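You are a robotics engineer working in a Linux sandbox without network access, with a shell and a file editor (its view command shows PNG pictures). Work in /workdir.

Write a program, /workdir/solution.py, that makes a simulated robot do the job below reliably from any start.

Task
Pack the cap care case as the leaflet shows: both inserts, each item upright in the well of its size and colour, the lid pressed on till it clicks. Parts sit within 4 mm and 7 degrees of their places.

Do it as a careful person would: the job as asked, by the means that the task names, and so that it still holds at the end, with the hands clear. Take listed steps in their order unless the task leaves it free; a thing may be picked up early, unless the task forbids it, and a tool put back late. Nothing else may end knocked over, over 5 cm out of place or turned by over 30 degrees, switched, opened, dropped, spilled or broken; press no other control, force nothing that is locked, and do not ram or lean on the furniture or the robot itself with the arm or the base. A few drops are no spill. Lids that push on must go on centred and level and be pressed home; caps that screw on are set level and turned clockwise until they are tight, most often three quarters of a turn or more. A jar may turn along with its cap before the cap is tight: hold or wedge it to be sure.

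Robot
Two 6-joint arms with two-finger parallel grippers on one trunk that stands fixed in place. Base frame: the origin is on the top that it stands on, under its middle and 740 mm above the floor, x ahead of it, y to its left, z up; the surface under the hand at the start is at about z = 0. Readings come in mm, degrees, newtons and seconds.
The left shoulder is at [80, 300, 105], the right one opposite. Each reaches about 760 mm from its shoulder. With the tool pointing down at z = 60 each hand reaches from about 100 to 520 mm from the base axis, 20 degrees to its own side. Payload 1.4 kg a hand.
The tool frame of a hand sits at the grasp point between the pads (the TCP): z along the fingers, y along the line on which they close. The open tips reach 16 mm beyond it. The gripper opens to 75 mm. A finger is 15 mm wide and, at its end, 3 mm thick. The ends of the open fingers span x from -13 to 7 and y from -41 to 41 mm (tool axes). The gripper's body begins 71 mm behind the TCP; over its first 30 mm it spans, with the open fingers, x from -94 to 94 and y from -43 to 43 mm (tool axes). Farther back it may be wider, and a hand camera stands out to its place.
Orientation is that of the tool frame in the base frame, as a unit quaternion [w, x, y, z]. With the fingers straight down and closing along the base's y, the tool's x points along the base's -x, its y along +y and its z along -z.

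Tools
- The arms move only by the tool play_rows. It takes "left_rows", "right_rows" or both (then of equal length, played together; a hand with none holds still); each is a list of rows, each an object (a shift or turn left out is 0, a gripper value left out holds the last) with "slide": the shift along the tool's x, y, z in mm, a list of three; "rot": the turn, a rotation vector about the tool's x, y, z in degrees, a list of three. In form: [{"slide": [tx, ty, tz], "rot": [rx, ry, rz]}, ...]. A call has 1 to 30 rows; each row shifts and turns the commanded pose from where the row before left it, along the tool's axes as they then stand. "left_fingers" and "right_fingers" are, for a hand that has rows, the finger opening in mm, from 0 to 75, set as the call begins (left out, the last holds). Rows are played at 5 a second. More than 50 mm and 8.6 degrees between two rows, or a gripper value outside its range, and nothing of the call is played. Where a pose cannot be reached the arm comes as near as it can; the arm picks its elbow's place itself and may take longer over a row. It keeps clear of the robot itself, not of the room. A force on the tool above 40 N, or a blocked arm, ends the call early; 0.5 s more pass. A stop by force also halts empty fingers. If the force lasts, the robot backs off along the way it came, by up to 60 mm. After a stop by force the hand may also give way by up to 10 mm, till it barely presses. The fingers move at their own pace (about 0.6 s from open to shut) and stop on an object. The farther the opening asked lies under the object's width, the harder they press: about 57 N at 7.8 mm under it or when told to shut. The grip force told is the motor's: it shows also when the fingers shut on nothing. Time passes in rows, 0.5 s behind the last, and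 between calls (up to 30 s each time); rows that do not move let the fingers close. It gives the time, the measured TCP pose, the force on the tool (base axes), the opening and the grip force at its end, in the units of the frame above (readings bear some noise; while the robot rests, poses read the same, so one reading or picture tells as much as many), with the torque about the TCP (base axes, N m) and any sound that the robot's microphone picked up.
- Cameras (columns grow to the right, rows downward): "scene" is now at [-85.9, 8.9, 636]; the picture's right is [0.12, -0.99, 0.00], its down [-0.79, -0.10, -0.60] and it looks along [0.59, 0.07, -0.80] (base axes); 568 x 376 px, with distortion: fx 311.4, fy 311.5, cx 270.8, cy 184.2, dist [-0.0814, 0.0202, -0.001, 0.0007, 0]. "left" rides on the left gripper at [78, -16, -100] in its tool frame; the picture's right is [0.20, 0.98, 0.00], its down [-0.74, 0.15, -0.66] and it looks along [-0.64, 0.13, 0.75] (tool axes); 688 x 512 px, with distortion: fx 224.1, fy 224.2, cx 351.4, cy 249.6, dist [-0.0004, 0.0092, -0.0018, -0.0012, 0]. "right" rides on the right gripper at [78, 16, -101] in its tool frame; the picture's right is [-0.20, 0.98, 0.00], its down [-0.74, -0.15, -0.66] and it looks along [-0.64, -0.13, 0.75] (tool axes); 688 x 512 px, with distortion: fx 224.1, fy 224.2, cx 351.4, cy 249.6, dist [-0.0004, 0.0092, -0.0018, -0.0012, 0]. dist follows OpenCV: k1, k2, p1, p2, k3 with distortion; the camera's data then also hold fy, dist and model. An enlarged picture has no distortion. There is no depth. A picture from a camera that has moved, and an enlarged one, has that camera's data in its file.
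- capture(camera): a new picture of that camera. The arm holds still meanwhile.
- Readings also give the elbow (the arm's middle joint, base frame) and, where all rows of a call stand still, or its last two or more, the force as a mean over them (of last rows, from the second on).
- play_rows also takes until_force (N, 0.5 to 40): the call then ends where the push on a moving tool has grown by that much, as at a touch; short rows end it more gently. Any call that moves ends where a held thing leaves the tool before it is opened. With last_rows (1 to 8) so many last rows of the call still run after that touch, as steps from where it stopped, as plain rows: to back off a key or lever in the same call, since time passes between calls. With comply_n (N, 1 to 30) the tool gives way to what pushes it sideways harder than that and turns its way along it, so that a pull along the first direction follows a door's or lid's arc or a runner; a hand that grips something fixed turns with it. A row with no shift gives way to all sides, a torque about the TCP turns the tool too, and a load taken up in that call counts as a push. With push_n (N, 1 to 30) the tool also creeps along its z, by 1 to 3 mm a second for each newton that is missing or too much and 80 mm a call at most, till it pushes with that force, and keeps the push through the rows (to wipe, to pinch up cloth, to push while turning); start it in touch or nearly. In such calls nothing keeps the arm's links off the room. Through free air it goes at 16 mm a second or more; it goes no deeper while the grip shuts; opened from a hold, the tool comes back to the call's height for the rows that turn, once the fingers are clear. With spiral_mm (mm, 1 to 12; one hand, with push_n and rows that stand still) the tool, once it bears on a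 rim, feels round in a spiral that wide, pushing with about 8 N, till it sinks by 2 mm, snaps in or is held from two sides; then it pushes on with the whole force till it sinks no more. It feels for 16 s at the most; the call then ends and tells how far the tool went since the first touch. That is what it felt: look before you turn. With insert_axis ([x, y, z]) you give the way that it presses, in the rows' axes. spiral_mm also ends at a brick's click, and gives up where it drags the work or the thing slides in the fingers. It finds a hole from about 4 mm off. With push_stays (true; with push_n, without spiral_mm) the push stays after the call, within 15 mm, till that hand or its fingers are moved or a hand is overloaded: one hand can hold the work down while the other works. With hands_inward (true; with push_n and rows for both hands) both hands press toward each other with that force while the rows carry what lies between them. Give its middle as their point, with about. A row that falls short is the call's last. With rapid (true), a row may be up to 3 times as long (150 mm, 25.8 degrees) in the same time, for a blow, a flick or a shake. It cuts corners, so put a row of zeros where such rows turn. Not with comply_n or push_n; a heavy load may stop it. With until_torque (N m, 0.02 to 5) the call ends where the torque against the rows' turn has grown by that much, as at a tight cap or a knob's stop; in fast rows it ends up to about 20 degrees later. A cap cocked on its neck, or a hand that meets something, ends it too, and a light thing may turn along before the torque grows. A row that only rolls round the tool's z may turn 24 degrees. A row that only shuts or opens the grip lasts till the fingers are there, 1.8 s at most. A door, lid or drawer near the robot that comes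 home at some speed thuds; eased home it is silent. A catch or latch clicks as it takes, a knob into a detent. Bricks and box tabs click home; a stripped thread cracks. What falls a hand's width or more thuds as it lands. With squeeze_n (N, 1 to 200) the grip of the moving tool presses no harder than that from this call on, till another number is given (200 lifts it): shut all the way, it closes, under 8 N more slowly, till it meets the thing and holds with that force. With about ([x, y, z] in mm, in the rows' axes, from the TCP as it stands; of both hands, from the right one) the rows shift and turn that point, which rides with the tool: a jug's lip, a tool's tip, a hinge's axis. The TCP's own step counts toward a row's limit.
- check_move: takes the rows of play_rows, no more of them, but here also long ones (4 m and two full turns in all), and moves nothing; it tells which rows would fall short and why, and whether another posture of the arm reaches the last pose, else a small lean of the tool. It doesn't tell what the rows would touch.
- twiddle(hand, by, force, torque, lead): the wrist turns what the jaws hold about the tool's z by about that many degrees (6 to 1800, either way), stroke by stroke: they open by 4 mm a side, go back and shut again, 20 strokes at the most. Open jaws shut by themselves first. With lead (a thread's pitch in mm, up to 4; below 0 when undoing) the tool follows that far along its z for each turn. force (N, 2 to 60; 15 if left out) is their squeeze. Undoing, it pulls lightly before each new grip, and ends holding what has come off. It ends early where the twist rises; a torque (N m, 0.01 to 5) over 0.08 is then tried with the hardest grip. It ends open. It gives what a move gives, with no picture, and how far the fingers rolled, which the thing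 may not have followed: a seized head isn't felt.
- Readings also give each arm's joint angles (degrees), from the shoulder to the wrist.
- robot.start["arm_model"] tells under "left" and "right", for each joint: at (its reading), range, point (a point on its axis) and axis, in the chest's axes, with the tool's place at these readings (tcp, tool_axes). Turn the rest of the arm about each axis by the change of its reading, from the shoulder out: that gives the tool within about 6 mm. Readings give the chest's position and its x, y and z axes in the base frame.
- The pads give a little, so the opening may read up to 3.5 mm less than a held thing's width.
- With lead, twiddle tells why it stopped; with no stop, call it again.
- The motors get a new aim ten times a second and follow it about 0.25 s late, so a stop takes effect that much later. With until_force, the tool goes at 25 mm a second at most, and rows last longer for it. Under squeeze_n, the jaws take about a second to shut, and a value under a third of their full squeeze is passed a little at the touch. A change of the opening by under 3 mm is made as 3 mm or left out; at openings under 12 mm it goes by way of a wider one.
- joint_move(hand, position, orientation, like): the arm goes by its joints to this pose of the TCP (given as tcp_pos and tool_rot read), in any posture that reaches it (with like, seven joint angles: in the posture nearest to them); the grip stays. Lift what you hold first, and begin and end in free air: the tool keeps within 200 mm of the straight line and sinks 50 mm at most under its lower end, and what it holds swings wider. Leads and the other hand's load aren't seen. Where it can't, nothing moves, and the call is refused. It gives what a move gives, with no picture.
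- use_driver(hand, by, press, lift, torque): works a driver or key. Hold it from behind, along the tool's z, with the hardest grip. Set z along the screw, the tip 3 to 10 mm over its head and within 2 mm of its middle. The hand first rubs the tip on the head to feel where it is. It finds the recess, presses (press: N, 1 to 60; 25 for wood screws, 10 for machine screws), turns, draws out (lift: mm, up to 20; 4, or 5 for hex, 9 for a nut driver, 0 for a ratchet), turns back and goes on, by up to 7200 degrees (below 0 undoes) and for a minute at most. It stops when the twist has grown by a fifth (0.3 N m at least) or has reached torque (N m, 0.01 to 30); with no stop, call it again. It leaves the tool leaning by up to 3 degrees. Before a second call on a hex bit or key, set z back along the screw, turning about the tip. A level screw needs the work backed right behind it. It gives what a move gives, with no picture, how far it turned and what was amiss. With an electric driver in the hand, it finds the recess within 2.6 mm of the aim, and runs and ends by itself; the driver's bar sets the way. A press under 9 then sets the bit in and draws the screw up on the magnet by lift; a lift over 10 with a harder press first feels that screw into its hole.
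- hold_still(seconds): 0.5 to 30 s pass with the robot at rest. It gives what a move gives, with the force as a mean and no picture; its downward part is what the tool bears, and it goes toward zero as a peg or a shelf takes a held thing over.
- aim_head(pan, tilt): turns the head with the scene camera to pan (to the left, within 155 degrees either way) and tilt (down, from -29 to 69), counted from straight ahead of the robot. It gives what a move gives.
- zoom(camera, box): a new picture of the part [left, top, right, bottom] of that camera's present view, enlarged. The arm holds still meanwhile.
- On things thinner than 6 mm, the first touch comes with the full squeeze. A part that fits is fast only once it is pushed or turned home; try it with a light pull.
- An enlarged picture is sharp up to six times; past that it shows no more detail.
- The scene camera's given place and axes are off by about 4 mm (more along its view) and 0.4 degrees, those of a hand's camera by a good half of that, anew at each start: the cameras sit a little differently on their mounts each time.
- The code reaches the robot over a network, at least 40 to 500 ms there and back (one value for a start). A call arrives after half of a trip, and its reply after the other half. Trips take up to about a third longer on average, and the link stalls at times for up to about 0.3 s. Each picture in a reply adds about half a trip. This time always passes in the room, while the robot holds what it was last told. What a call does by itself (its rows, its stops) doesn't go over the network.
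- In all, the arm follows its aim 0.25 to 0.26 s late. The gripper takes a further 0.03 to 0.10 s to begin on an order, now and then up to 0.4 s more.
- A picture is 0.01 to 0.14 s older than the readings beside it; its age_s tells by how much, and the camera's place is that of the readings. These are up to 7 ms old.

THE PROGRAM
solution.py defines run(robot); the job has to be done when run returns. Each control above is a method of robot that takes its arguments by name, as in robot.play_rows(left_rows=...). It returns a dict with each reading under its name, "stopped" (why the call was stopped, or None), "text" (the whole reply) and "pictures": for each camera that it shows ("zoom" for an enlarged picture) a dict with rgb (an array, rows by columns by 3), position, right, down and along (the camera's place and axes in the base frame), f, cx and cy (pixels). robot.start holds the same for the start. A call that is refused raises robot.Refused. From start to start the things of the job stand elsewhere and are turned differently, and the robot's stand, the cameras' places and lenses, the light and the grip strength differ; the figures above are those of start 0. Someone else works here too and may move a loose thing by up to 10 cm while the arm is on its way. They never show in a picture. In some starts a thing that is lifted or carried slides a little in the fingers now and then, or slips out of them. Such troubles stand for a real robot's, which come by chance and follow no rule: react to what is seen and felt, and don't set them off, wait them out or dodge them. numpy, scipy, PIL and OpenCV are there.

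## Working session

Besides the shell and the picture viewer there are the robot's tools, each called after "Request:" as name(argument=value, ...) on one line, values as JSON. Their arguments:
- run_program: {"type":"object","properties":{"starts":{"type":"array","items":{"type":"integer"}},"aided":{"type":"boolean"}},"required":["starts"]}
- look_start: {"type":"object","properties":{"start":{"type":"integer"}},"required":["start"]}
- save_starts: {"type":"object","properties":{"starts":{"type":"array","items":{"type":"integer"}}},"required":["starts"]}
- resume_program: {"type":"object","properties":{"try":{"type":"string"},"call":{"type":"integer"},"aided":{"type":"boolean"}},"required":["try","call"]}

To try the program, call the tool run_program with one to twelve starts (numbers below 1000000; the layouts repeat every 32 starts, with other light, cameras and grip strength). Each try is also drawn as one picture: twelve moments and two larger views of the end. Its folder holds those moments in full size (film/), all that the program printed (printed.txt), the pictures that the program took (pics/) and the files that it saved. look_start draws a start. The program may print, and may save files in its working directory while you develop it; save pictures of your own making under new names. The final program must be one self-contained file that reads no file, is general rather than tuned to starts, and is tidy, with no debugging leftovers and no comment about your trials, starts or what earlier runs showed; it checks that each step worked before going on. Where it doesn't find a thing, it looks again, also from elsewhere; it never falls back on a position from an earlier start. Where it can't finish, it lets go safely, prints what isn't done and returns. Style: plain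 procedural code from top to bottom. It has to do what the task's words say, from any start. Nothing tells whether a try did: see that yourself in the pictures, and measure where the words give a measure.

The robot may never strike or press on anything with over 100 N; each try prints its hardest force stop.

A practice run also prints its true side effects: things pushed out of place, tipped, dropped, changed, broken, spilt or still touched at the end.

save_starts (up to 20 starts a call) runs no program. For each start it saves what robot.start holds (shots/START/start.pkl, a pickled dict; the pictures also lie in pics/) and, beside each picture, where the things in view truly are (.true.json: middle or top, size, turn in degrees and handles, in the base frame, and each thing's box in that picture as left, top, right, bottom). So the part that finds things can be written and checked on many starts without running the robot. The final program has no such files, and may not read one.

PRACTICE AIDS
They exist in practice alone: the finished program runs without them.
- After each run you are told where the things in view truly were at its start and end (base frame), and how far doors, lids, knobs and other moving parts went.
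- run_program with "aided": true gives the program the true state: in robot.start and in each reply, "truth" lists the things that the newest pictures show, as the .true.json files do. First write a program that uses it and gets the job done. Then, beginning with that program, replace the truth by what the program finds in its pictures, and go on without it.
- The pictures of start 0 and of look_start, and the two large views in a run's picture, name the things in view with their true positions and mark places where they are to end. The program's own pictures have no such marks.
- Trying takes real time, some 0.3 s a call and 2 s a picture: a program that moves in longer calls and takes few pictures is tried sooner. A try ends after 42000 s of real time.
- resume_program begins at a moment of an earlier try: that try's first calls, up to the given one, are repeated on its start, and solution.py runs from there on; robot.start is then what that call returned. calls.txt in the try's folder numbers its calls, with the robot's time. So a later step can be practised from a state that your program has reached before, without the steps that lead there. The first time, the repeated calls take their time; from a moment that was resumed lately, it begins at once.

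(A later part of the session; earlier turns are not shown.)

```bash
cd /workdir && ls -la . src runs && cat build.sh && cat src/10_base.py
```

```text
.:
total 874740
drwxr-xr-x  7 agent agent      4096 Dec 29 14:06 .
drwxr-xr-x 22 root  root       4096 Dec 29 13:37 ..
-rw-r--r--  1 agent agent  33367912 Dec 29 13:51 a1.pkl
-rw-r--r--  1 agent agent       723 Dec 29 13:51 a1.py
-rw-r--r--  1 agent agent      4922 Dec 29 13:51 a2.pkl
-rw-r--r--  1 agent agent      1731 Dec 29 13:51 a2.py
-rw-r--r--  1 agent agent      1501 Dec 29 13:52 a3.py
-rwxr-xr-x  1 agent agent       205 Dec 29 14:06 build.sh
-rw-r--r--  1 agent agent      1561 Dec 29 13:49 dv.py
-rw-r--r--  1 agent agent      1619 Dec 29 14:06 dv2.py
-rw-r--r--  1 agent agent      1080 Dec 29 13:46 e1.py
-rw-r--r--  1 agent agent      1130 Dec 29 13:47 e2.py
-rw-r--r--  1 agent agent       927 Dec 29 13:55 e3.py
-rw-r--r--  1 agent agent      2143 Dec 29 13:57 e4.py
-rw-r--r--  1 agent agent       955 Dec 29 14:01 e5.py
-rw-r--r--  1 agent agent      1307 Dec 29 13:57 exp_lib.py
-rw-r--r--  1 agent agent 862183350 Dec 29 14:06 g1.pkl
-rw-r--r--  1 agent agent      1593 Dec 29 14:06 g1.py
-rw-r--r--  1 agent agent      2121 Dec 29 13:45 kin.py
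-rw-r--r--  1 agent agent      1356 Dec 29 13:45 kin0.py
-rw-r--r--  1 agent agent       697 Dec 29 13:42 mont.py
drwxr-xr-x  2 agent agent      4096 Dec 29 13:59 pics
drwxr-xr-x 13 agent agent      4096 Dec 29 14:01 runs
drwxr-xr-x 34 agent agent      4096 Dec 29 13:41 shots
-rw-r--r--  1 agent agent     25263 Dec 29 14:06 sol.py
-rw-r--r--  1 agent agent     25263 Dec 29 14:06 solution.py
drwxr-xr-x  2 agent agent      4096 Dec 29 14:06 src
drwxr-xr-x  3 agent agent      4096 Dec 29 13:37 start0
-rw-r--r--  1 agent agent       523 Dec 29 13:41 tab.py
-rw-r--r--  1 agent agent      5290 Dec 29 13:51 trk.py

runs:
total 52
drwxr-xr-x 13 agent agent 4096 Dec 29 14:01 .
drwxr-xr-x  7 agent agent 4096 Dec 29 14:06 ..
drwxr-xr-x  3 agent agent 4096 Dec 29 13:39 002_start1
drwxr-xr-x  4 agent agent 4096 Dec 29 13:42 004_start25
drwxr-xr-x  4 agent agent 4096 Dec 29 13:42 005_start25
drwxr-xr-x  4 agent agent 4096 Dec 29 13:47 006_start25
drwxr-xr-x  4 agent agent 4096 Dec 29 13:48 007_start7
drwxr-xr-x  4 agent agent 4096 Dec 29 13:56 008_start12
drwxr-xr-x  4 agent agent 4096 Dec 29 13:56 008_start14
drwxr-xr-x  4 agent agent 4096 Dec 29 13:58 009_start14
drwxr-xr-x  4 agent agent 4096 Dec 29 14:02 010_start13
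drwxr-xr-x  4 agent agent 4096 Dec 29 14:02 010_start31
drwxr-xr-x  4 agent agent 4096 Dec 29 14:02 010_start4

src:
total 36
drwxr-xr-x 2 agent agent  4096 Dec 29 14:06 .
drwxr-xr-x 7 agent agent  4096 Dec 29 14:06 ..
-rw-r--r-- 1 agent agent  2670 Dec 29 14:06 10_base.py
-rw-r--r-- 1 agent agent 12138 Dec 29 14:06 20_shapes.py
-rw-r--r-- 1 agent agent 10455 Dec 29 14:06 40_vision.py
#!/bin/bash
cd /workdir
cat src/[0-9]*.py > sol.py
if [ -n "$1" ]; then cat sol.py "$@" > solution.py; else cp sol.py solution.py; fi
python3 -c "import ast;ast.parse(open('/workdir/solution.py').read())"
"""Pack the cap care case: inserts, jars, bottles, rolls and blocks, pens, lid.

Lengths are in mm and angles in degrees; a pose is a 4x4 matrix in the base frame.
"""
import itertools

import cv2
import numpy as np
from scipy.spatial import ConvexHull
from scipy.spatial.transform import Rotation

# ---------------------------------------------------------------- poses


def spin(axis, angle):
    """Rotation matrices about axis 0, 1 or 2; the angle may be an array."""
    angle = np.radians(angle)
    i, j = (axis + 1) % 3, (axis + 2) % 3
    rot = np.zeros(np.shape(angle) + (3, 3))
    rot[..., axis, axis] = 1
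    rot[..., i, i] = rot[..., j, j] = np.cos(angle)
    rot[..., j, i] = np.sin(angle)
    rot[..., i, j] = -np.sin(angle)
    return rot


def pose(place=(0, 0, 0), rot=np.eye(3)):
    place, rot = np.asarray(place, float), np.asarray(rot, float)
    out = np.zeros(np.broadcast_shapes(place.shape[:-1], rot.shape[:-2]) + (4, 4))
    out[..., :3, :3] = rot
    out[..., :3, 3] = place
    out[..., 3, 3] = 1
    return out


def standing(x, y, yaw=0.0, z=0.0):
    return pose(np.stack(np.broadcast_arrays(x, y, z), -1), spin(2, yaw))


def inverse(frame):
    rot = np.swapaxes(frame[..., :3, :3], -1, -2)
    return pose(-(rot @ frame[..., :3, 3:])[..., 0], rot)


def carry(frame, points):
    """Points (n by 3) taken through one pose or through each of many."""
    return np.asarray(points, float) @ np.swapaxes(frame[..., :3, :3], -1, -2) + frame[..., None, :3, 3]


def nudge(step):
    """The pose of a shift and a rotation vector (six numbers)."""
    step = np.asarray(step, float)
    rot = Rotation.from_rotvec(step[..., 3:].reshape(-1, 3), degrees=True).as_matrix()
    return pose(step[..., :3], rot.reshape(step.shape[:-1] + (3, 3)))


def step_of(frame):
    return np.concatenate([frame[..., :3, 3], Rotation.from_matrix(frame[..., :3, :3]).as_rotvec(degrees=True)], -1)


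def adjoint(frame):
    """Turns a small step in the frame's own axes into the same step in the outer axes."""
    rot = frame[:3, :3]
    out = np.zeros((6, 6))
    out[:3, :3] = out[3:, 3:] = rot
    out[:3, 3:] = np.radians(np.cross(frame[:3, 3], rot.T).T)
    return out


def lifted(frame, height):
    return pose([0, 0, height]) @ frame


def yaw_of(frame):
    return np.degrees(np.arctan2(frame[..., 1, 0], frame[..., 0, 0]))


def lean_of(frame):
    return np.degrees(np.arccos(np.clip(frame[..., 2, 2], -1, 1)))


def wrap(angle, period=360.0):
    return (angle + period / 2) % period - period / 2


def norm(vector):
    return np.linalg.norm(vector, axis=-1)


def unit(vector):
    return vector / np.maximum(norm(vector), 1e-9)[..., None]
```

```bash
cd /workdir && cat src/20_shapes.py && cat src/40_vision.py
```

```text
# ---------------------------------------------------------------- what the things look like

COLOURS = {
    'wood': (170, 135, 90), 'orange': (215, 105, 40), 'green': (65, 135, 65), 'blue': (60, 95, 175),
    'purple': (120, 70, 160), 'pink': (210, 115, 145), 'yellow': (215, 175, 35), 'teal': (45, 130, 135),
    'black': (45, 45, 45), 'red': (185, 45, 40), 'tan': (175, 145, 95), 'white': (200, 200, 195),
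    'cream': (200, 190, 155), 'brown': (115, 72, 45), 'grey': (115, 118, 122), 'slate': (78, 82, 88),
    'felt': (45, 85, 50), 'navy': (48, 62, 100), 'hole': (35, 25, 15), 'dark': (25, 27, 28),
    'label': (150, 135, 105), 'rack': (150, 115, 70),
}
UP = np.array([0.0, 0.0, 1.0])
INSERT_TOP, CASE_FLOOR, CASE_TOP, LID_TOP, LID_SEAT, RACK_TOP = 22.0, 3.0, 32.0, 78.0, 17.0, 26.0
BAYS = {'grey insert': -74.5, 'green insert': 74.5}
RIM = 4.5

# name: insert, x and y of the well, half sizes (a radius where the second is 0), colour, form
ITEMS = {
    'balm jar': ('grey insert', 42.3, 61.6, 19, 0, 'purple', 'jar'),
    'paste jar': ('grey insert', 42.3, 0, 19, 0, 'pink', 'jar'),
    'wax jar': ('grey insert', 42.3, -61.6, 19, 0, 'yellow', 'jar'),
    'proofer bottle': ('grey insert', -42.3, 61.6, 15, 0, 'orange', 'bottle'),
    'rinse bottle': ('grey insert', -42.3, 0, 15, 0, 'green', 'bottle'),
    'wash bottle': ('grey insert', -42.3, -61.6, 15, 0, 'blue', 'bottle'),
    'lint refill': ('green insert', 52, 61.5, 17, 0, 'white', 'roll'),
    'stain soap': ('green insert', 52, 0, 11, 23, 'cream', 'block'),
    'felt brush': ('green insert', 52, -61.5, 11, 23, 'brown', 'brush'),
    'sweatband tape': ('green insert', 0.3, 61.5, 20, 0, 'tan', 'roll'),
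    'suede eraser': ('green insert', 0.3, -61.5, 9, 18, 'grey', 'block'),
    'teal fabric pen': ('green insert', -51, 69, 7, 0, 'teal', 'pen'),
    'purple fabric pen': ('green insert', -51, 23, 7, 0, 'purple', 'pen'),
    'black fabric pen': ('green insert', -51, -23, 7, 0, 'black', 'pen'),
    'red fabric pen': ('green insert', -51, -69, 7, 0, 'red', 'pen'),
}
D = dict(cap_r=11, cap_z=61, cap_rho=1.0, sh_z=56, sh_rho=3.5, lab0=20, lab1=47, bot_r=15,
         jar_r=19, jar_rho=1.5, jar_w0=3, jar_w1=25, jar_w2=29, pen_r=7, pen_z=46, pen_rho=2,
         hole=10, roll_rho=1, block_rho=1.5, br_z=22, br_rho=4, br_in=1,
         lip_a=149.5, lip_b=94.5, in_a=148, in_b=93, base_z=17, floor=3, div=1.5, div_z=20, label=55,
         lid_z=78, h_a=40, h_b=8, h_rho=2.5, rack_a=90, rack_b=20, rack_z=26, ins_z=22)


def contour(a, b, spacing, inset=0.0):
    """Points and outward normals round a circle (b = 0) or a rectangle, short of its corners by inset."""
    if b == 0:
        turn = np.linspace(0, 2 * np.pi, max(16, round(2 * np.pi * round(a) / spacing)), endpoint=False)
        normals = np.stack([np.cos(turn), np.sin(turn), 0 * turn], -1)
        return a * normals, normals
    points, normals = [], []
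    for side, (out, half) in enumerate([(a, b), (b, a)] * 2):
        count = max(2, round(2 * round(half) / spacing))
        along = ((np.arange(count) + 0.5) / count * 2 - 1) * (half - inset)
        rot = spin(2, 90 * side)
        points.append(np.stack([out + 0 * along, along, 0 * along], -1) @ rot.T)
        normals.append(np.tile(rot[:, 0], (count, 1)))
    return np.vstack(points), np.vstack(normals)


def tone(colour):
    return np.log(np.array(COLOURS[colour], float) + 20)


def add_edge(shape, points, face, other, across=None, radius=0.0, colours=None, weight=1.0):
    """An edge between two faces, or a change of colour on one face in the direction across."""
    face, other = np.broadcast_to(face, points.shape), np.broadcast_to(other, points.shape)
    across = unit(face + other) if across is None else np.broadcast_to(across, points.shape)
    along = unit(np.cross(face, across))
    contrast = unit(tone(colours[1]) - tone(colours[0])) if colours else np.zeros(3)
    rest = np.tile([*contrast, radius, weight], (len(points), 1))
    shape['edges'].append(np.hstack([points, along, across, face, other, rest]))


def add_spots(shape, points, normals, colour):
    normals = np.broadcast_to(normals, points.shape)
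    shape['spots'].append(np.hstack([points, normals, np.tile(tone(colour), (len(points), 1))]))


def add_solid(shape, a, b, low, high, x=0.0, y=0.0):
    """An upright prism as the planes that bound it: a normal and an offset each."""
    sides = 16 if b == 0 else 4
    normals = np.vstack([spin(2, np.arange(sides) * 360 / sides)[:, :, 0], UP, -UP])
    reach = [a] * sides if b == 0 else [a, b, a, b]
    shape['solids'].append(np.c_[normals, normals @ [x, y, 0] + [*reach, high, -low]])


def add_part(shape, a, b, low, high, radius, spacing, foot=True, crease=0.3):
    """A cylinder or box with rounded edges; its foot is left out where it stands on another part."""
    add_solid(shape, a, b, low, high)
    points, normals = contour(a - radius, b and b - radius, spacing, 1.0)
    add_edge(shape, points + (high - radius) * UP, UP, normals, radius=radius, weight=crease)
    if foot:
        add_edge(shape, points + (low + radius) * UP, -UP, normals, radius=radius, weight=crease)
    heights = np.linspace(low + radius + 1, high - radius - 1, max(2, round((high - low) / spacing)))
    if b == 0:
        shape['flanks'].append((a, heights))
    for sx, sy in itertools.product((-1, 1), (-1, 1)) if b else ():
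        corner = np.array([sx * (a - radius), sy * (b - radius), 0])
        add_edge(shape, corner + heights[:, None] * UP, [sx, 0, 0], [0, sy, 0], radius=radius, weight=crease)


def add_band(shape, a, b, heights, colour):
    points, normals = contour(a, b, 9, 3)
    for height in heights:
        add_spots(shape, points + height * UP, normals, colour)


def add_stripe(shape, radius, height, below, above):
    points, normals = contour(radius, 0, 2.5)
    add_edge(shape, points + height * UP, normals, normals, UP, colours=(below, above))


def add_top(shape, a, b, height, colour, spacing=5):
    add_spots(shape, contour(a, b, spacing)[0] + height * UP, UP, colour)


def new_shape(a, b, height, period, patch):
    """period: the turn after which it looks the same; patch: height, half sizes and colour of its top."""
    return dict(a=a, b=b, height=height, period=period, patch=patch, edges=[], flanks=[], spots=[], solids=[])


def item_shape(a, b, colour, form):
    height = {'jar': 44, 'bottle': 78, 'pen': 80, 'roll': 60 if colour == 'white' else 42}.get(form, 44)
    shape = new_shape(a, b, height, 180 if b else 0, (height, a, b, colour))
    if form == 'jar':
        add_part(shape, D['jar_r'], 0, 0, height, D['jar_rho'], 2.5)
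        add_top(shape, 13, 0, height, colour)
        add_band(shape, a, 0, (10, 36), colour)
        for level, colours in ((D['jar_w0'], ('white', colour)), (D['jar_w1'], (colour, 'white')), (D['jar_w2'], ('white', colour))):
            add_stripe(shape, a, level, *colours)
    elif form == 'bottle':
        shape['patch'] = (height, 11, 0, colour)
        add_part(shape, D['bot_r'], 0, 0, D['sh_z'], D['sh_rho'], 2.5, foot=False, crease=0)
        points, normals = contour(a - 1.5, 0, 2.5)
        add_edge(shape, points + 1.5 * UP, -UP, normals, radius=1.5, weight=0)
        add_part(shape, D['cap_r'], 0, D['cap_z'], height, D['cap_rho'], 2.5, foot=False)
        add_top(shape, 6, 0, height, colour)
        add_band(shape, 11, 0, (69,), colour)
        add_band(shape, a, 0, (12, 51), colour)
        add_band(shape, a, 0, (25, 43), 'white')
        add_stripe(shape, a, D['lab0'], colour, 'white')
        add_stripe(shape, a, D['lab1'], 'white', colour)
    elif form == 'pen':
        add_part(shape, D['pen_r'], 0, 0, height, D['pen_rho'], 2.0, crease=0)
        add_top(shape, 2, 0, height, colour)
        add_band(shape, a, 0, (56, 70), colour)
        add_band(shape, a, 0, (12, 30, 40), 'white')
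        add_stripe(shape, a, D['pen_z'], 'white', colour)
    elif form == 'roll':
        shape['patch'] = (height, 9, 0, 'hole')
        add_part(shape, a, 0, 0, height, D['roll_rho'], 2.5)
        points, normals = contour(D['hole'], 0, 2.0)
        add_edge(shape, points + height * UP, UP, UP, normals, colours=('hole', colour))
        add_top(shape, 5, 0, height, 'hole')
        add_top(shape, a / 2 + 5.5, 0, height, colour, 4)
        add_band(shape, a, 0, (15, height - 12), colour)
    elif form == 'block':
        add_part(shape, a, b, 0, height, D['block_rho'], 2.5, crease=0.5)
        add_top(shape, a / 2, b - 5, height, colour)
        add_band(shape, a, b, (12, 38), colour)
    else:
        add_part(shape, a, b, D['br_z'], height, D['br_rho'], 2.5, foot=False, crease=0)
        add_part(shape, a - D['br_in'], b - D['br_in'], 0, D['br_z'], 2.0, 4.0, crease=0)
        add_top(shape, a / 2, b - 6, height, colour)
        add_band(shape, a, b, (33,), colour)
        add_band(shape, a - 1, b - 1, (10,), 'dark')
    return shape


def insert_shape(name, body):
    top = D['ins_z']
    shape = new_shape(72, 92, 42, 360, (top, 72, 92, body))
    add_part(shape, 72, 92, 0, top, 0.0, 9.0)
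    add_solid(shape, 6, 16, top, 42)
    for insert, x, y, a, b, colour, _ in ITEMS.values():
        if insert != name:
            continue
        for grow, colours in ((1, ('dark', colour)), (1 + RIM, (colour, body))):
            points, normals = contour(a + grow, b and b + grow, 4.0, 1.0)
            inside = np.abs(points[:, 0] + x) < 71
            add_edge(shape, points[inside] + [x, y, top], UP, UP, normals[inside], colours=colours)
        points = contour(a + 1 + RIM / 2, b and b + 1 + RIM / 2, 10)[0]
        add_spots(shape, points + [x, y, top], UP, colour)
    for x, y in itertools.product((-20, -68), range(-80, 81, 16)):
        add_spots(shape, np.array([[x + 3.0 * (x > -30 and body == 'slate') - 12 * (x > -30 and body == 'felt'), y, top]]), UP, body)
    return shape


def case_shape():
    shape = new_shape(154, 99, CASE_TOP, 360, (CASE_TOP / 2, 154, 99, 'navy'))
    lip_a, lip_b, in_a, in_b, base_z, floor = (D[k] for k in ('lip_a', 'lip_b', 'in_a', 'in_b', 'base_z', 'floor'))
    for sign in (-1, 1):
        add_solid(shape, (lip_a - in_a) / 2, lip_b, 0, CASE_TOP, x=sign * (lip_a + in_a) / 2)
        add_solid(shape, lip_a, (lip_b - in_b) / 2, 0, CASE_TOP, y=sign * (lip_b + in_b) / 2)
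        add_solid(shape, (154 - in_a) / 2, 99, 0, base_z, x=sign * (154 + in_a) / 2)
        add_solid(shape, 154, (99 - in_b) / 2, 0, base_z, y=sign * (99 + in_b) / 2)
    add_solid(shape, D['div'], in_b, 0, D['div_z'])
    points, normals = contour(154, 99, 6, 8)
    add_edge(shape, points, -UP, normals, weight=0)
    add_edge(shape, points + base_z * UP, UP, normals, weight=0.3)
    points, normals = contour(lip_a, lip_b, 6, 4)
    add_edge(shape, points + CASE_TOP * UP, UP, normals, weight=0.3)
    points, normals = contour(in_a, in_b, 8, 6)
    add_edge(shape, points + floor * UP, UP, UP, normals, weight=0.5)
    for x in (-120, -75, -30, 30, 75, 120):
        add_spots(shape, np.array([[x, y, floor] for y in (-70, -25, 25, 70)], float), UP, 'navy')
    add_band(shape, 154, 99, (2.0,), 'navy')
    return shape


def lid_shape():
    shape = new_shape(154, 99, 94, 180, (90, 40, 9, 'navy'))
    add_part(shape, 154, 99, 0, D['lid_z'], 1.0, 6.0, crease=0.5)
    add_part(shape, D['h_a'], D['h_b'], D['lid_z'], 94, D['h_rho'], 2.5, crease=0)
    add_top(shape, 34, 3, 94, 'navy')
    add_band(shape, D['h_a'], D['h_b'], (86,), 'navy')
    return shape


def rack_shape():
    shape = new_shape(90, 20, RACK_TOP, 180, None)
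    add_part(shape, D['rack_a'], D['rack_b'], 0, D['rack_z'], 0.0, 5.0, crease=1.0)
    add_top(shape, 85, 15, RACK_TOP, 'rack', 15)
    return shape


def make_shapes():
    shapes = {name: item_shape(*row[3:]) for name, row in ITEMS.items()}
    shapes.update({'grey insert': insert_shape('grey insert', 'slate'), 'green insert': insert_shape('green insert', 'felt'),
                   'care case': case_shape(), 'case lid': lid_shape(), 'pen rack': rack_shape()})
    for shape in shapes.values():
        shape['edges'], shape['spots'] = np.vstack(shape['edges']), np.vstack(shape['spots'])
    return shapes


SHAPES = make_shapes()


# ---------------------------------------------------------------- matching a thing to a picture


def pixels(view, points):
    """Where points, given in the camera's axes, appear in the picture."""
    depth = np.maximum(points[..., 2], 1.0)
    x, y = np.clip(points[..., 0] / depth, -2.5, 2.5), np.clip(points[..., 1] / depth, -2.5, 2.5)
    if 'dist' in view:
        k1, k2, p1, p2 = view['dist'][:4]
        r2 = x * x + y * y
        swell = 1 + k1 * r2 + k2 * r2 * r2
        x, y = x * swell + 2 * p1 * x * y + p2 * (r2 + 2 * x * x), y * swell + p1 * (r2 + 2 * y * y) + 2 * p2 * x * y
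    return np.stack([view['cx'] + view['f'] * x, view['cy'] + view.get('fy', view['f']) * y], -1)


def probe(image, places):
    flat = places.reshape(-1, places.shape[-2], 2).astype(np.float32)
    if not flat.size:
        return np.zeros(places.shape[:-1] + image.shape[2:])
    return cv2.remap(image, flat, None, cv2.INTER_LINEAR).reshape(places.shape[:-1] + image.shape[2:])


def blurred(view, blur):
    """The picture's tones (log of the colour, balanced on the table's wood), smoothed by so many pixels."""
    if blur not in view['tones']:
        view['tones'][blur] = np.log(cv2.GaussianBlur(view['image'], (0, 0), blur) + 20)
    return view['tones'][blur]


def moved_planes(frame, planes):
    normals = planes[:, :3] @ frame[:3, :3].T
    return np.c_[normals, planes[:, 3] + normals @ frame[:3, 3]]


def hidden(points, eye, solids, shrink=0.4):
    """Whether the line of sight to each point passes through one of the solids."""
    out = np.zeros(len(points), bool)
    for planes in solids:
        start = points @ planes[:, :3].T - planes[:, 3] + shrink
        slope = (eye - points) @ planes[:, :3].T
        cross = -start / np.where(np.abs(slope) < 1e-9, 1e-9, slope)
        enter = np.where(slope <= -1e-9, cross, 0).max(1, initial=0)
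        leave = np.where(slope > -1e-9, cross, 1).min(1, initial=1)
        out |= enter < leave
    return out


def features(view, shape, seen, blockers):
    """The edge points and colour spots of a shape that show when its pose in the camera's axes is seen."""
    back = inverse(seen)
    eye, table = back[:3, 3], shape['edges']
    core, along, across, face, other, contrast = (table[:, i:i + 3] for i in range(0, 18, 3))
    sight = unit(eye - core)
    first, second = (face * sight).sum(1), (other * sight).sum(1)
    outline = (first > 0) != (second > 0)
    sideways = unit(np.cross(along, sight))
    sideways *= np.sign((sideways * across).sum(1))[:, None]
    across = np.where(outline[:, None], sideways, across)
    flat = (face * other).sum(1) > 0.9
    weight = np.where(outline, 1.0, table[:, 19]) * (np.maximum(first, second) > np.where(flat, 0.25, 0.0))
    rows = [np.c_[core + across * table[:, 18:19], along, across, contrast, weight, outline]]
    for radius, heights in shape['flanks']:
        swing = np.degrees(np.arccos(min(1.0, radius / max(norm(eye[:2]), 1e-6))))
        for sign in (-1, 1):
            normal = spin(2, sign * swing) @ unit(eye * [1, 1, 0])
            rest = np.tile([*UP, *normal, 0, 0, 0, 1, 1], (len(heights), 1))
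            rows.append(np.c_[radius * normal + heights[:, None] * UP, rest])
    edges = np.vstack(rows)
    edges = np.c_[edges, np.arange(len(edges))][edges[:, 12] > 0]
    spots = shape['spots']
    spots = spots[(unit(eye - spots[:, :3]) * spots[:, 3:6]).sum(1) > 0.3]
    solids = [moved_planes(back, planes) for planes in blockers]
    found, total = [], 0
    for table in (edges, spots):
        table = table[~hidden(table[:, :3], eye, shape['solids'][shape.get('clear', 0):], 1.2)]
        total = total or max(len(table), 1)
        points = carry(seen, table[:, :3])
        free = (probe(view['free'], pixels(view, points)) > 0.99) & (points[:, 2] > 20)
        found.append(table[free & ~hidden(table[:, :3], eye, solids, -0.5)])
    edges, spots = found
    places = pixels(view, carry(seen, edges[:, :3]))
    run = pixels(view, carry(seen, edges[:, :3] + 0.1 * edges[:, 3:6])) - places
    normals = unit(run[:, ::-1] * [1, -1])
    away = pixels(view, carry(seen, edges[:, :3] + 0.1 * edges[:, 6:9])) - places
    normals *= np.sign((normals * away).sum(1))[:, None]
    return dict(points=edges[:, :3], across=edges[:, 6:9], contrast=edges[:, 9:12], weight=edges[:, 12],
                outline=edges[:, 13], index=edges[:, 14].astype(int), places=places, normals=normals, spots=spots, share=len(edges) / total)


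def likeness(tones, wanted, side=False):
    """From 0 to 1: how well tones fit the wanted ones, allowing for shade and gloss."""
    gap = tones - wanted
    light = gap.mean(-1)
    gap = gap - light[..., None]
    hue = wanted - wanted.mean(-1, keepdims=True)
    strength = norm(hue)
    fade = (gap * unit(hue)).sum(-1)
    off = np.maximum((gap * gap).sum(-1) - fade ** 2, 0)
    miss = (off / (0.085 + 0.1 * strength) ** 2 + (fade / (0.11 + 0.28 * strength)) ** 2
            + ((light + 0.25 * side) / (0.42 + 0.12 * side)) ** 2)
    return np.exp(-0.5 * miss)


def strength_of(change, contrast):
    """How strongly a change of tone looks like the edge: along its contrast where that is known."""
    return np.where(norm(contrast) > 0, (change * contrast).sum(-1), norm(change))


def match(view, marks, poses, blur):
    """A smooth score for each of many poses."""
    tones = blurred(view, blur)
    pick = slice(None, None, 1 + len(marks['points']) // 160)
    places = pixels(view, carry(poses, marks['points'][pick]))
    step = 1.2 * blur * marks['normals'][pick]
    change = strength_of(probe(tones, places + step) - probe(tones, places - step), marks['contrast'][pick])
    weight = marks['weight'][pick] * (probe(view['free'], places) > 0.99)
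    score = (change / (np.abs(change) + 0.15) * weight).sum(1) / marks['weight'][pick].sum()
    return score + 0.5 * colour_fit(view, marks, poses, blur)


def colour_fit(view, marks, poses, blur):
    spots = marks['spots'][::1 + len(marks['spots']) // 80]
    if not len(spots):
        return 0.0
    tones = probe(blurred(view, min(blur, 1.4)), pixels(view, carry(poses, spots[:, :3])))
    return likeness(tones, spots[:, 6:], spots[:, 5] < 0.5).mean(-1)


def find_edges(view, marks, reach):
    """For each edge point: how far along its normal the picture's edge lies, and how sure that is."""
    offsets = np.arange(-reach - 1.0, reach + 1.01, 0.5)
    line = marks['places'][:, None] + offsets[:, None] * marks['normals'][:, None]
    side = marks['normals'][:, None, ::-1] * [1, -1]
    profile = sum(probe(view['smooth'], line + k * side) for k in (-1, 0, 1)) / 3
    change = (profile[:, 2:] - profile[:, :-2]) / (profile.mean(1, keepdims=True) + 20)
    strength = strength_of(change, marks['contrast'][:, None])
    offsets = offsets[1:-1]
    peak = (strength[:, 1:-1] >= strength[:, :-2]) & (strength[:, 1:-1] > strength[:, 2:])
    best = np.argmax(strength[:, 1:-1] * peak * np.exp(-(offsets[1:-1] / reach) ** 2), 1) + 1
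    rows = np.arange(len(best))
    before, top, after = strength[rows, best - 1], strength[rows, best], strength[rows, best + 1]
    good = peak[rows, best - 1] & (top > 0.012)
    shift = offsets[best] + good * 0.25 * (before - after) / np.minimum(before - 2 * top + after, -1e-9)
    return shift, good * top ** 2 / (top ** 2 + 0.035 ** 2)


def slopes(view, marks, seen):
    """How each edge point moves along its normal with a step of the pose, or as the outline swells."""
    shifted = np.concatenate([carry(seen @ nudge(0.01 * np.eye(6)), marks['points']),
                              carry(seen, marks['points'] + 0.01 * marks['across'] * marks['outline'][:, None])[None]])
    return ((pixels(view, shifted) - marks['places']) * marks['normals']).sum(-1).T / 0.01


def locate(view, name, guess, spread, blockers=()):
    """Fit a thing's pose in the camera's axes, from a guess whose steps have the covariance spread.

    Gives the pose, the information matrix of the picture alone and a quality from 0 to 1, or None.
    """
    shape, seen = SHAPES[name], guess
    marks = features(view, shape, seen, blockers)
    if len(marks['points']) < 12:
        return None
    root = np.linalg.cholesky(spread + 1e-8 * np.eye(6))
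    doubt = np.percentile(norm(slopes(view, marks, seen)[:, :6] @ root), 80)
    random = np.random.default_rng(0)
    steps, width = np.zeros((1, 6)), 1.2
    while doubt * width > 1.0:
        count = 900 if len(steps) == 1 and doubt > 5 else 240
        steps = np.vstack([steps, steps[np.arange(count) % len(steps)] + width * random.normal(size=(count, 6))])
        blur = 2.8 if doubt * width > 8 else 1.4 if doubt * width > 2.5 else 0.8
        score = match(view, marks, guess @ nudge(steps @ root.T), blur) - 0.002 * (steps ** 2).sum(1)
        steps, width = steps[np.argsort(-score)[:5]], width * 0.45
        seen = guess @ nudge(root @ steps[0])
    prior = np.zeros((7, 7))
    prior[:6, :6] = np.linalg.inv(spread + 1e-8 * np.eye(6))
    prior[6, 6] = 1 / (0.08 + 0.2 * seen[2, 3] / view['f']) ** 2
    for reach in (4.0, 3.0, 2.0, 2.0):
        marks = features(view, shape, seen, blockers)
        if len(marks['points']) < 12:
            return None
        shift, sure = find_edges(view, marks, reach)
        slope = slopes(view, marks, seen)
        so_far, step = np.append(step_of(inverse(guess) @ seen), 0), np.zeros(7)
        for tight in (reach, reach / 2, reach / 2.5, reach / 2.5):
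            miss = shift - slope @ step
            weight = sure * marks['weight'] / (1 + (miss / tight) ** 2) ** 2
            weight = weight / (0.4 ** 2 * (1 + weight.sum() / 40))
            information = slope.T @ (slope * weight[:, None])
            step = np.linalg.solve(information + prior, slope.T @ (weight * shift) - prior @ so_far)
        evidence, start = slope.T @ (weight * shift), seen
        seen = seen @ nudge(step[:6])
    swell = information[:6, 6] / (information[6, 6] + prior[6, 6])
    support = np.average(sure * np.exp(-0.5 * (miss / (0.7 + 0.15 * view['f'] / seen[2, 3])) ** 2), weights=marks['weight'])
    colour = float(colour_fit(view, marks, seen, 0.8))
    return dict(seen=seen, start=start, information=information[:6, :6] - np.outer(swell, information[6, :6]),
                evidence=evidence[:6] - swell * evidence[6], support=support, colour=colour, share=marks['share'],
                quality=support * colour ** 0.5, marks=marks, miss=miss, shift=shift, weight=weight, slope=slope)
```

```bash
cd /workdir && cat kin.py exp_lib.py dv.py dv2.py g1.py e3.py
```

```text
import numpy as np
from scipy.spatial.transform import Rotation as Rot
SIDE={'left':-1,'right':1}
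LO=np.array([-148,-88,2,-88,2,-118.]);HI=np.array([173,118,175,88,178,118.])
R0=np.diag([-1.,1,-1])
def rx(a):
    c,s=np.cos(np.radians(a)),np.sin(np.radians(a));return np.array([[1,0,0],[0,c,-s],[0,s,c]])
def ry(a):
    c,s=np.cos(np.radians(a)),np.sin(np.radians(a));return np.array([[c,0,s],[0,1,0],[-s,0,c]])
def rz(a):
    c,s=np.cos(np.radians(a)),np.sin(np.radians(a));return np.array([[c,-s,0],[s,c,0],[0,0,1]])
def quatR(q): return Rot.from_quat([q[1],q[2],q[3],q[0]]).as_matrix()
def Rquat(R):
    q=Rot.from_matrix(R).as_quat();return [float(q[3]),float(q[0]),float(q[1]),float(q[2])]
def rotvec(R): return np.degrees(Rot.from_matrix(R).as_rotvec())
def vecrot(v): return Rot.from_rotvec(np.radians(v)).as_matrix()
def base(h): return np.array([60.,-300.*SIDE[h],105.])
def fk(h,q,full=False):
    s=SIDE[h];A=rz(s*q[0]);p1=base(h)+A@[20,0,0]
    B=A@ry(q[1]);p2=p1+B@[0,0,264.]
    C=B@ry(q[2]-90);p3=p2+C@[245.,0,60.]
    D=C@ry(q[3]-90);w=p3+D@[0,0,-74.]
    E=D@R0@rx(s*(q[4]-90));R=E@rz(s*q[5])
    p=w+R@[44.,0,166.3]
    if full: return p,R,[base(h),p1,p2,p3,w,w],[s*A[:,2],A[:,1],A[:,1],A[:,1],s*E[:,0],s*E[:,2]]
    return p,R
def ik(h,p,R):
    s=SIDE[h];w=np.array(p)-R@[44.,0,166.3]-base(h)
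    a=np.degrees(np.arctan2(w[1],w[0]));M=rz(-a)@R
    q5=np.degrees(np.arcsin(np.clip(-M[1,2],-1,1)));phi=np.degrees(np.arctan2(-M[0,2],-M[2,2]))
    N=(ry(phi)@R0@rx(q5)).T@M;q6=np.degrees(np.arctan2(N[1,0],N[0,0]))
    v=np.array([np.hypot(w[0],w[1])-20,0,w[2]])-ry(phi)@[0,0,-74.]
    d=np.hypot(v[0],v[2]);l1,l2=264.,np.hypot(245,60)
    c=(d*d-l1*l1-l2*l2)/(2*l1*l2)
    if abs(c)>1: return None
    e=np.arccos(c);q2=np.degrees(np.arctan2(v[0],v[2])-np.arctan2(l2*np.sin(e),l1+l2*np.cos(e)))
    q3=np.degrees(e+np.arctan2(60,245))
    return np.array([s*a,q2,q3,phi+180-q2-q3,90+s*q5,s*q6])
def six(q): return np.array([q[0],q[1],q[3],q[4],q[5],q[6]],float)
def ok(q,m=0): return q is not None and np.all(q>=LO+m) and np.all(q<=HI-m)
def tool(yaw,tilt=0,lean=0): return rz(yaw)@ry(-tilt)@R0@rx(lean)
import pickle,time
LOG=[]
def slim(r): return {k:v for k,v in r.items()}
def rec(tag,r):
    LOG.append((tag,slim(r)));return r
def dump():
    pickle.dump(LOG,open('log.pkl','wb'))
def jm(robot,h,p,R,tag='jm'):
    q=ik(h,p,R)
    assert ok(q),(p,q)
    r=robot.joint_move(hand=h,position=[float(x) for x in p],orientation=Rquat(R),like=[float(x) for x in (q[0],q[1],0,q[2],q[3],q[4],q[5])])
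    print(tag,h,np.round(p),'t',r['time_s'],'err',np.round(np.array(r[h+'_tcp_pos'])-p,1),np.round(rotvec(quatR(r[h+'_tool_rot'])@R.T),1),'dq',np.round(six(r[h+'_joint angles'])-q,1),'F',r[h+'_ft_force'],r['stopped'])
    return rec(tag,r)
def proj(c,P):
    d=np.array(P,float)-c['position'];z=d@c['along'];return np.array([c['cx']+c['f']*(d@c['right'])/z,c['cy']+c['f']*(d@c['down'])/z])
def zoom_at(robot,c,P,mag,tag='zoom'):
    u=proj(c,P);w,h=284/mag,188/mag
    u=np.clip(u,[w,h],[568-w,376-h])
    return rec(tag,robot.zoom(camera='scene',box=[float(u[0]-w),float(u[1]-h),float(u[0]+w),float(u[1]+h)]))
def jq(robot,h,q):
    p,R=fk(h,q)
    r=robot.joint_move(hand=h,position=[float(x) for x in p],orientation=Rquat(R),like=[float(x) for x in (q[0],q[1],0,q[2],q[3],q[4],q[5])])
    if r['stopped'] or np.abs(six(r[h+'_joint angles'])-q).max()>2: print(h,q,r['stopped'],r[h+'_joint angles'])
    return r
import pickle,glob,numpy as np,cv2,json
from PIL import Image
from kin import *
np.set_printoptions(precision=2,suppress=True,linewidth=160)
def load(run): return pickle.load(open(glob.glob(f'/workdir/runs/{run}*/log.pkl')[0],'rb'))
def camR(c): return np.array([c['right'],c['down'],c['along']]).T
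def project(c,P,pos=None,R=None):
    pos=c['position'] if pos is None else pos;R=camR(c) if R is None else R
    d=(np.asarray(P,float)-pos)@R;x=d[...,0]/d[...,2];y=d[...,1]/d[...,2]
    if 'dist' in c:
        k1,k2,p1,p2,_=c['dist'];r2=x*x+y*y;g=1+k1*r2+k2*r2*r2
        x,y=x*g+2*p1*x*y+p2*(r2+2*x*x),y*g+p1*(r2+2*y*y)+2*p2*x*y
    return np.stack([c['cx']+c['f']*x,c['cy']+c.get('fy',c['f'])*y],-1)
def rect(c,ctr,yaw,z,w,h,res=0.25,pos=None,R=None):
    u,v=np.meshgrid(np.arange(-w/2,w/2,res),np.arange(h/2,-h/2,-res))
    P=np.stack([u,v,0*u],-1)@rz(yaw).T+[ctr[0],ctr[1],z]
    m=project(c,P,pos,R).astype(np.float32)
    return cv2.remap(c['rgb'],m[...,0],m[...,1],cv2.INTER_CUBIC)
def grid(im,w,h,res,step=20):
    im=im.copy()
    for x in np.arange(-(w//2//step)*step,w/2,step):
        i=int((x+w/2)/res);im[::4,i]=(255,255,0);cv2.putText(im,f'{x:.0f}',(i+2,12),0,.4,(255,255,255))
    for y in np.arange(-(h//2//step)*step,h/2,step):
        i=min(int((h/2-y)/res),len(im)-1);im[i,::4]=(255,255,0);cv2.putText(im,f'{y:.0f}',(2,i-2),0,.4,(255,255,255))
    return im
def gain(im,g=None):
    g=g or 235/np.percentile(im,99.5);return np.clip(im*float(g),0,255).astype(np.uint8)
def save(im,f='m'): Image.fromarray(im).save(f'/workdir/pics/{f}.png')
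from dv import load,gain,save,grid
import sol,pickle,glob,sys,time
from sol import *
np.set_printoptions(precision=2,suppress=True,linewidth=170)
def rawview(c,gains=None):
    v={k:c[k] for k in ('f','fy','cx','cy','dist') if k in c}
    v['rgb']=c['rgb'];v['pose']=pose(c['position'],np.array([c['right'],c['down'],c['along']]).T)
    if gains is None: gains=wood_gain(c['rgb'])
    v['image']=(c['rgb']*gains).astype(np.float32);v['smooth']=cv2.GaussianBlur(v['image'],(0,0),.7);v['tones']={}
    v['free']=np.zeros(c['rgb'].shape[:2],np.float32);v['free'][3:-3,3:-3]=1
    return v
def wood_gain(rgb):
    t=np.log(cv2.resize(rgb,None,fx=.25,fy=.25,interpolation=cv2.INTER_AREA).reshape(-1,3)+5.)
    warm=t[:,0]-t[:,2];k=(warm>.3)&(warm<1.1)&(np.abs(t[:,0]-t[:,1]-.38*warm)<.15)
    return np.array(COLOURS['wood'])/(np.exp(np.median(t[k],0))-5)
def tpose(t): return standing(t['centre'][0],t['centre'][1],t['yaw'],t['foot_top_z'][0])
def overlay(v,fits,s=2,box=None):
    im=cv2.resize(gain(v['rgb']),None,fx=s,fy=s,interpolation=cv2.INTER_CUBIC)
    for f in fits:
        if f is None: continue
        u=pixels(v,carry(f['seen'],f['marks']['points']));w=f['weight']/max(f['weight'].max(),1e-9)
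        for p,k in zip(u,w): cv2.circle(im,tuple(int(x) for x in np.round(((p+.5)*s-.5)*8)),7,(0,255,255) if k>.15 else (255,0,255),-1,cv2.LINE_AA,3)
    if box is not None: im=cv2.getRectSubPix(im,(int(box[2]),int(box[3])),(float(box[0]*s),float(box[1]*s)))
    return im
def tiles(ims,n):
    ims=ims+[np.zeros_like(ims[0])]*(-len(ims)%n)
    return np.vstack([np.hstack(ims[i:i+n]) for i in range(0,len(ims),n)])
from dv2 import *
SHAPES['case lid']['clear']=1
OBS=[]
def world_blockers(T,v,skip):
    return [moved_planes(inverse(v['pose'])@P,pl) for n,P in T.items() if n!=skip and n!='case lid' for pl in SHAPES[n]['solids']]
for s in ['010_start31','010_start4','010_start13']:
    L=dict(load(s));T={n:tpose(t) for n,t in L['truth'].items()}
    a,b=T['red fabric pen'],T['teal fabric pen'];T['pen rack']=standing(*(a+b)[:2,3]/2,yaw_of(a))
    g=wood_gain(L['start']['pictures']['scene']['rgb'])
    for n in T:
        v=rawview(L['z '+(n if n!='pen rack' else 'black fabric pen')]['pictures']['zoom'],g)
        if n=='care case': off=np.eye(4)
        S=np.diag([6,6,.5,.1,.1,1.])**2
        f=locate(v,n,inverse(v['pose'])@T[n],S)
        if f is None: print(s,n,None);continue
        Tn={k:v['pose']@f['seen']@inverse(T[n])@P for k,P in T.items()}
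        bl=world_blockers(Tn,v,n)
        f=locate(v,n,f['seen'],np.diag([1.5,1.5,.5,.1,.1,.5])**2,bl)
        OBS.append((s,n,v,f,bl))
        print(s,n,np.round([f['support'],f['colour'],f['share']],2),step_of(v['pose']@f['seen']@inverse(T[n])@pose(T[n][:3,3]))[:3]-T[n][:3,3])
pickle.dump(OBS,open('g1.pkl','wb'))
ims=[overlay(v,[f],2,(*pixels(v,carry(f['seen'],[[0,0,SHAPES[n]['height']/2]]))[0],330,400)) for s,n,v,f,b in OBS if s=='010_start31' and n in ['proofer bottle','wax jar','red fabric pen','lint refill','sweatband tape','felt brush','stain soap','suede eraser']]
save(tiles(ims,4))
ims=[overlay(v,[f],1.5) for s,n,v,f,b in OBS if s=='010_start13' and n in ['care case','case lid','pen rack','grey insert']]
save(tiles(ims,2),'m2')
def jq(robot,h,q):
    p,R=fk(h,q)
    r=robot.joint_move(hand=h,position=[float(x) for x in p],orientation=Rquat(R),like=[float(x) for x in (q[0],q[1],0,q[2],q[3],q[4],q[5])])
    if r['stopped'] or np.abs(six(r[h+'_joint angles'])-q).max()>2: print(h,q,r['stopped'],r[h+'_joint angles'])
    return r
def run(robot):
    s=rec('start',robot.start);c=s['pictures']['scene']
    for h in SIDE:
        q=six(s[h+'_joint angles'])
        jq(robot,h,np.array([q[0],-10,72,80,90,q[5]]));r=jq(robot,h,np.array([0,-35,72,55,90,0.]))
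    rec('park',r)
    for pan in (66,22,-22,-66):
        robot.aim_head(pan=pan,tilt=58)
        if abs(pan)<30: rec(f'wide{pan}',robot.capture(camera='scene'))
        for y in (-.22,.22):
            w,hh=284/620*c['f'],188/620*c['f'];v=np.clip(c['cy']+y*c['f'],hh,376-hh)
            rec(f'tile{pan} {y}',robot.zoom(camera='scene',box=[c['cx']-w,float(v-hh),c['cx']+w,float(v+hh)]))
    dump()
```

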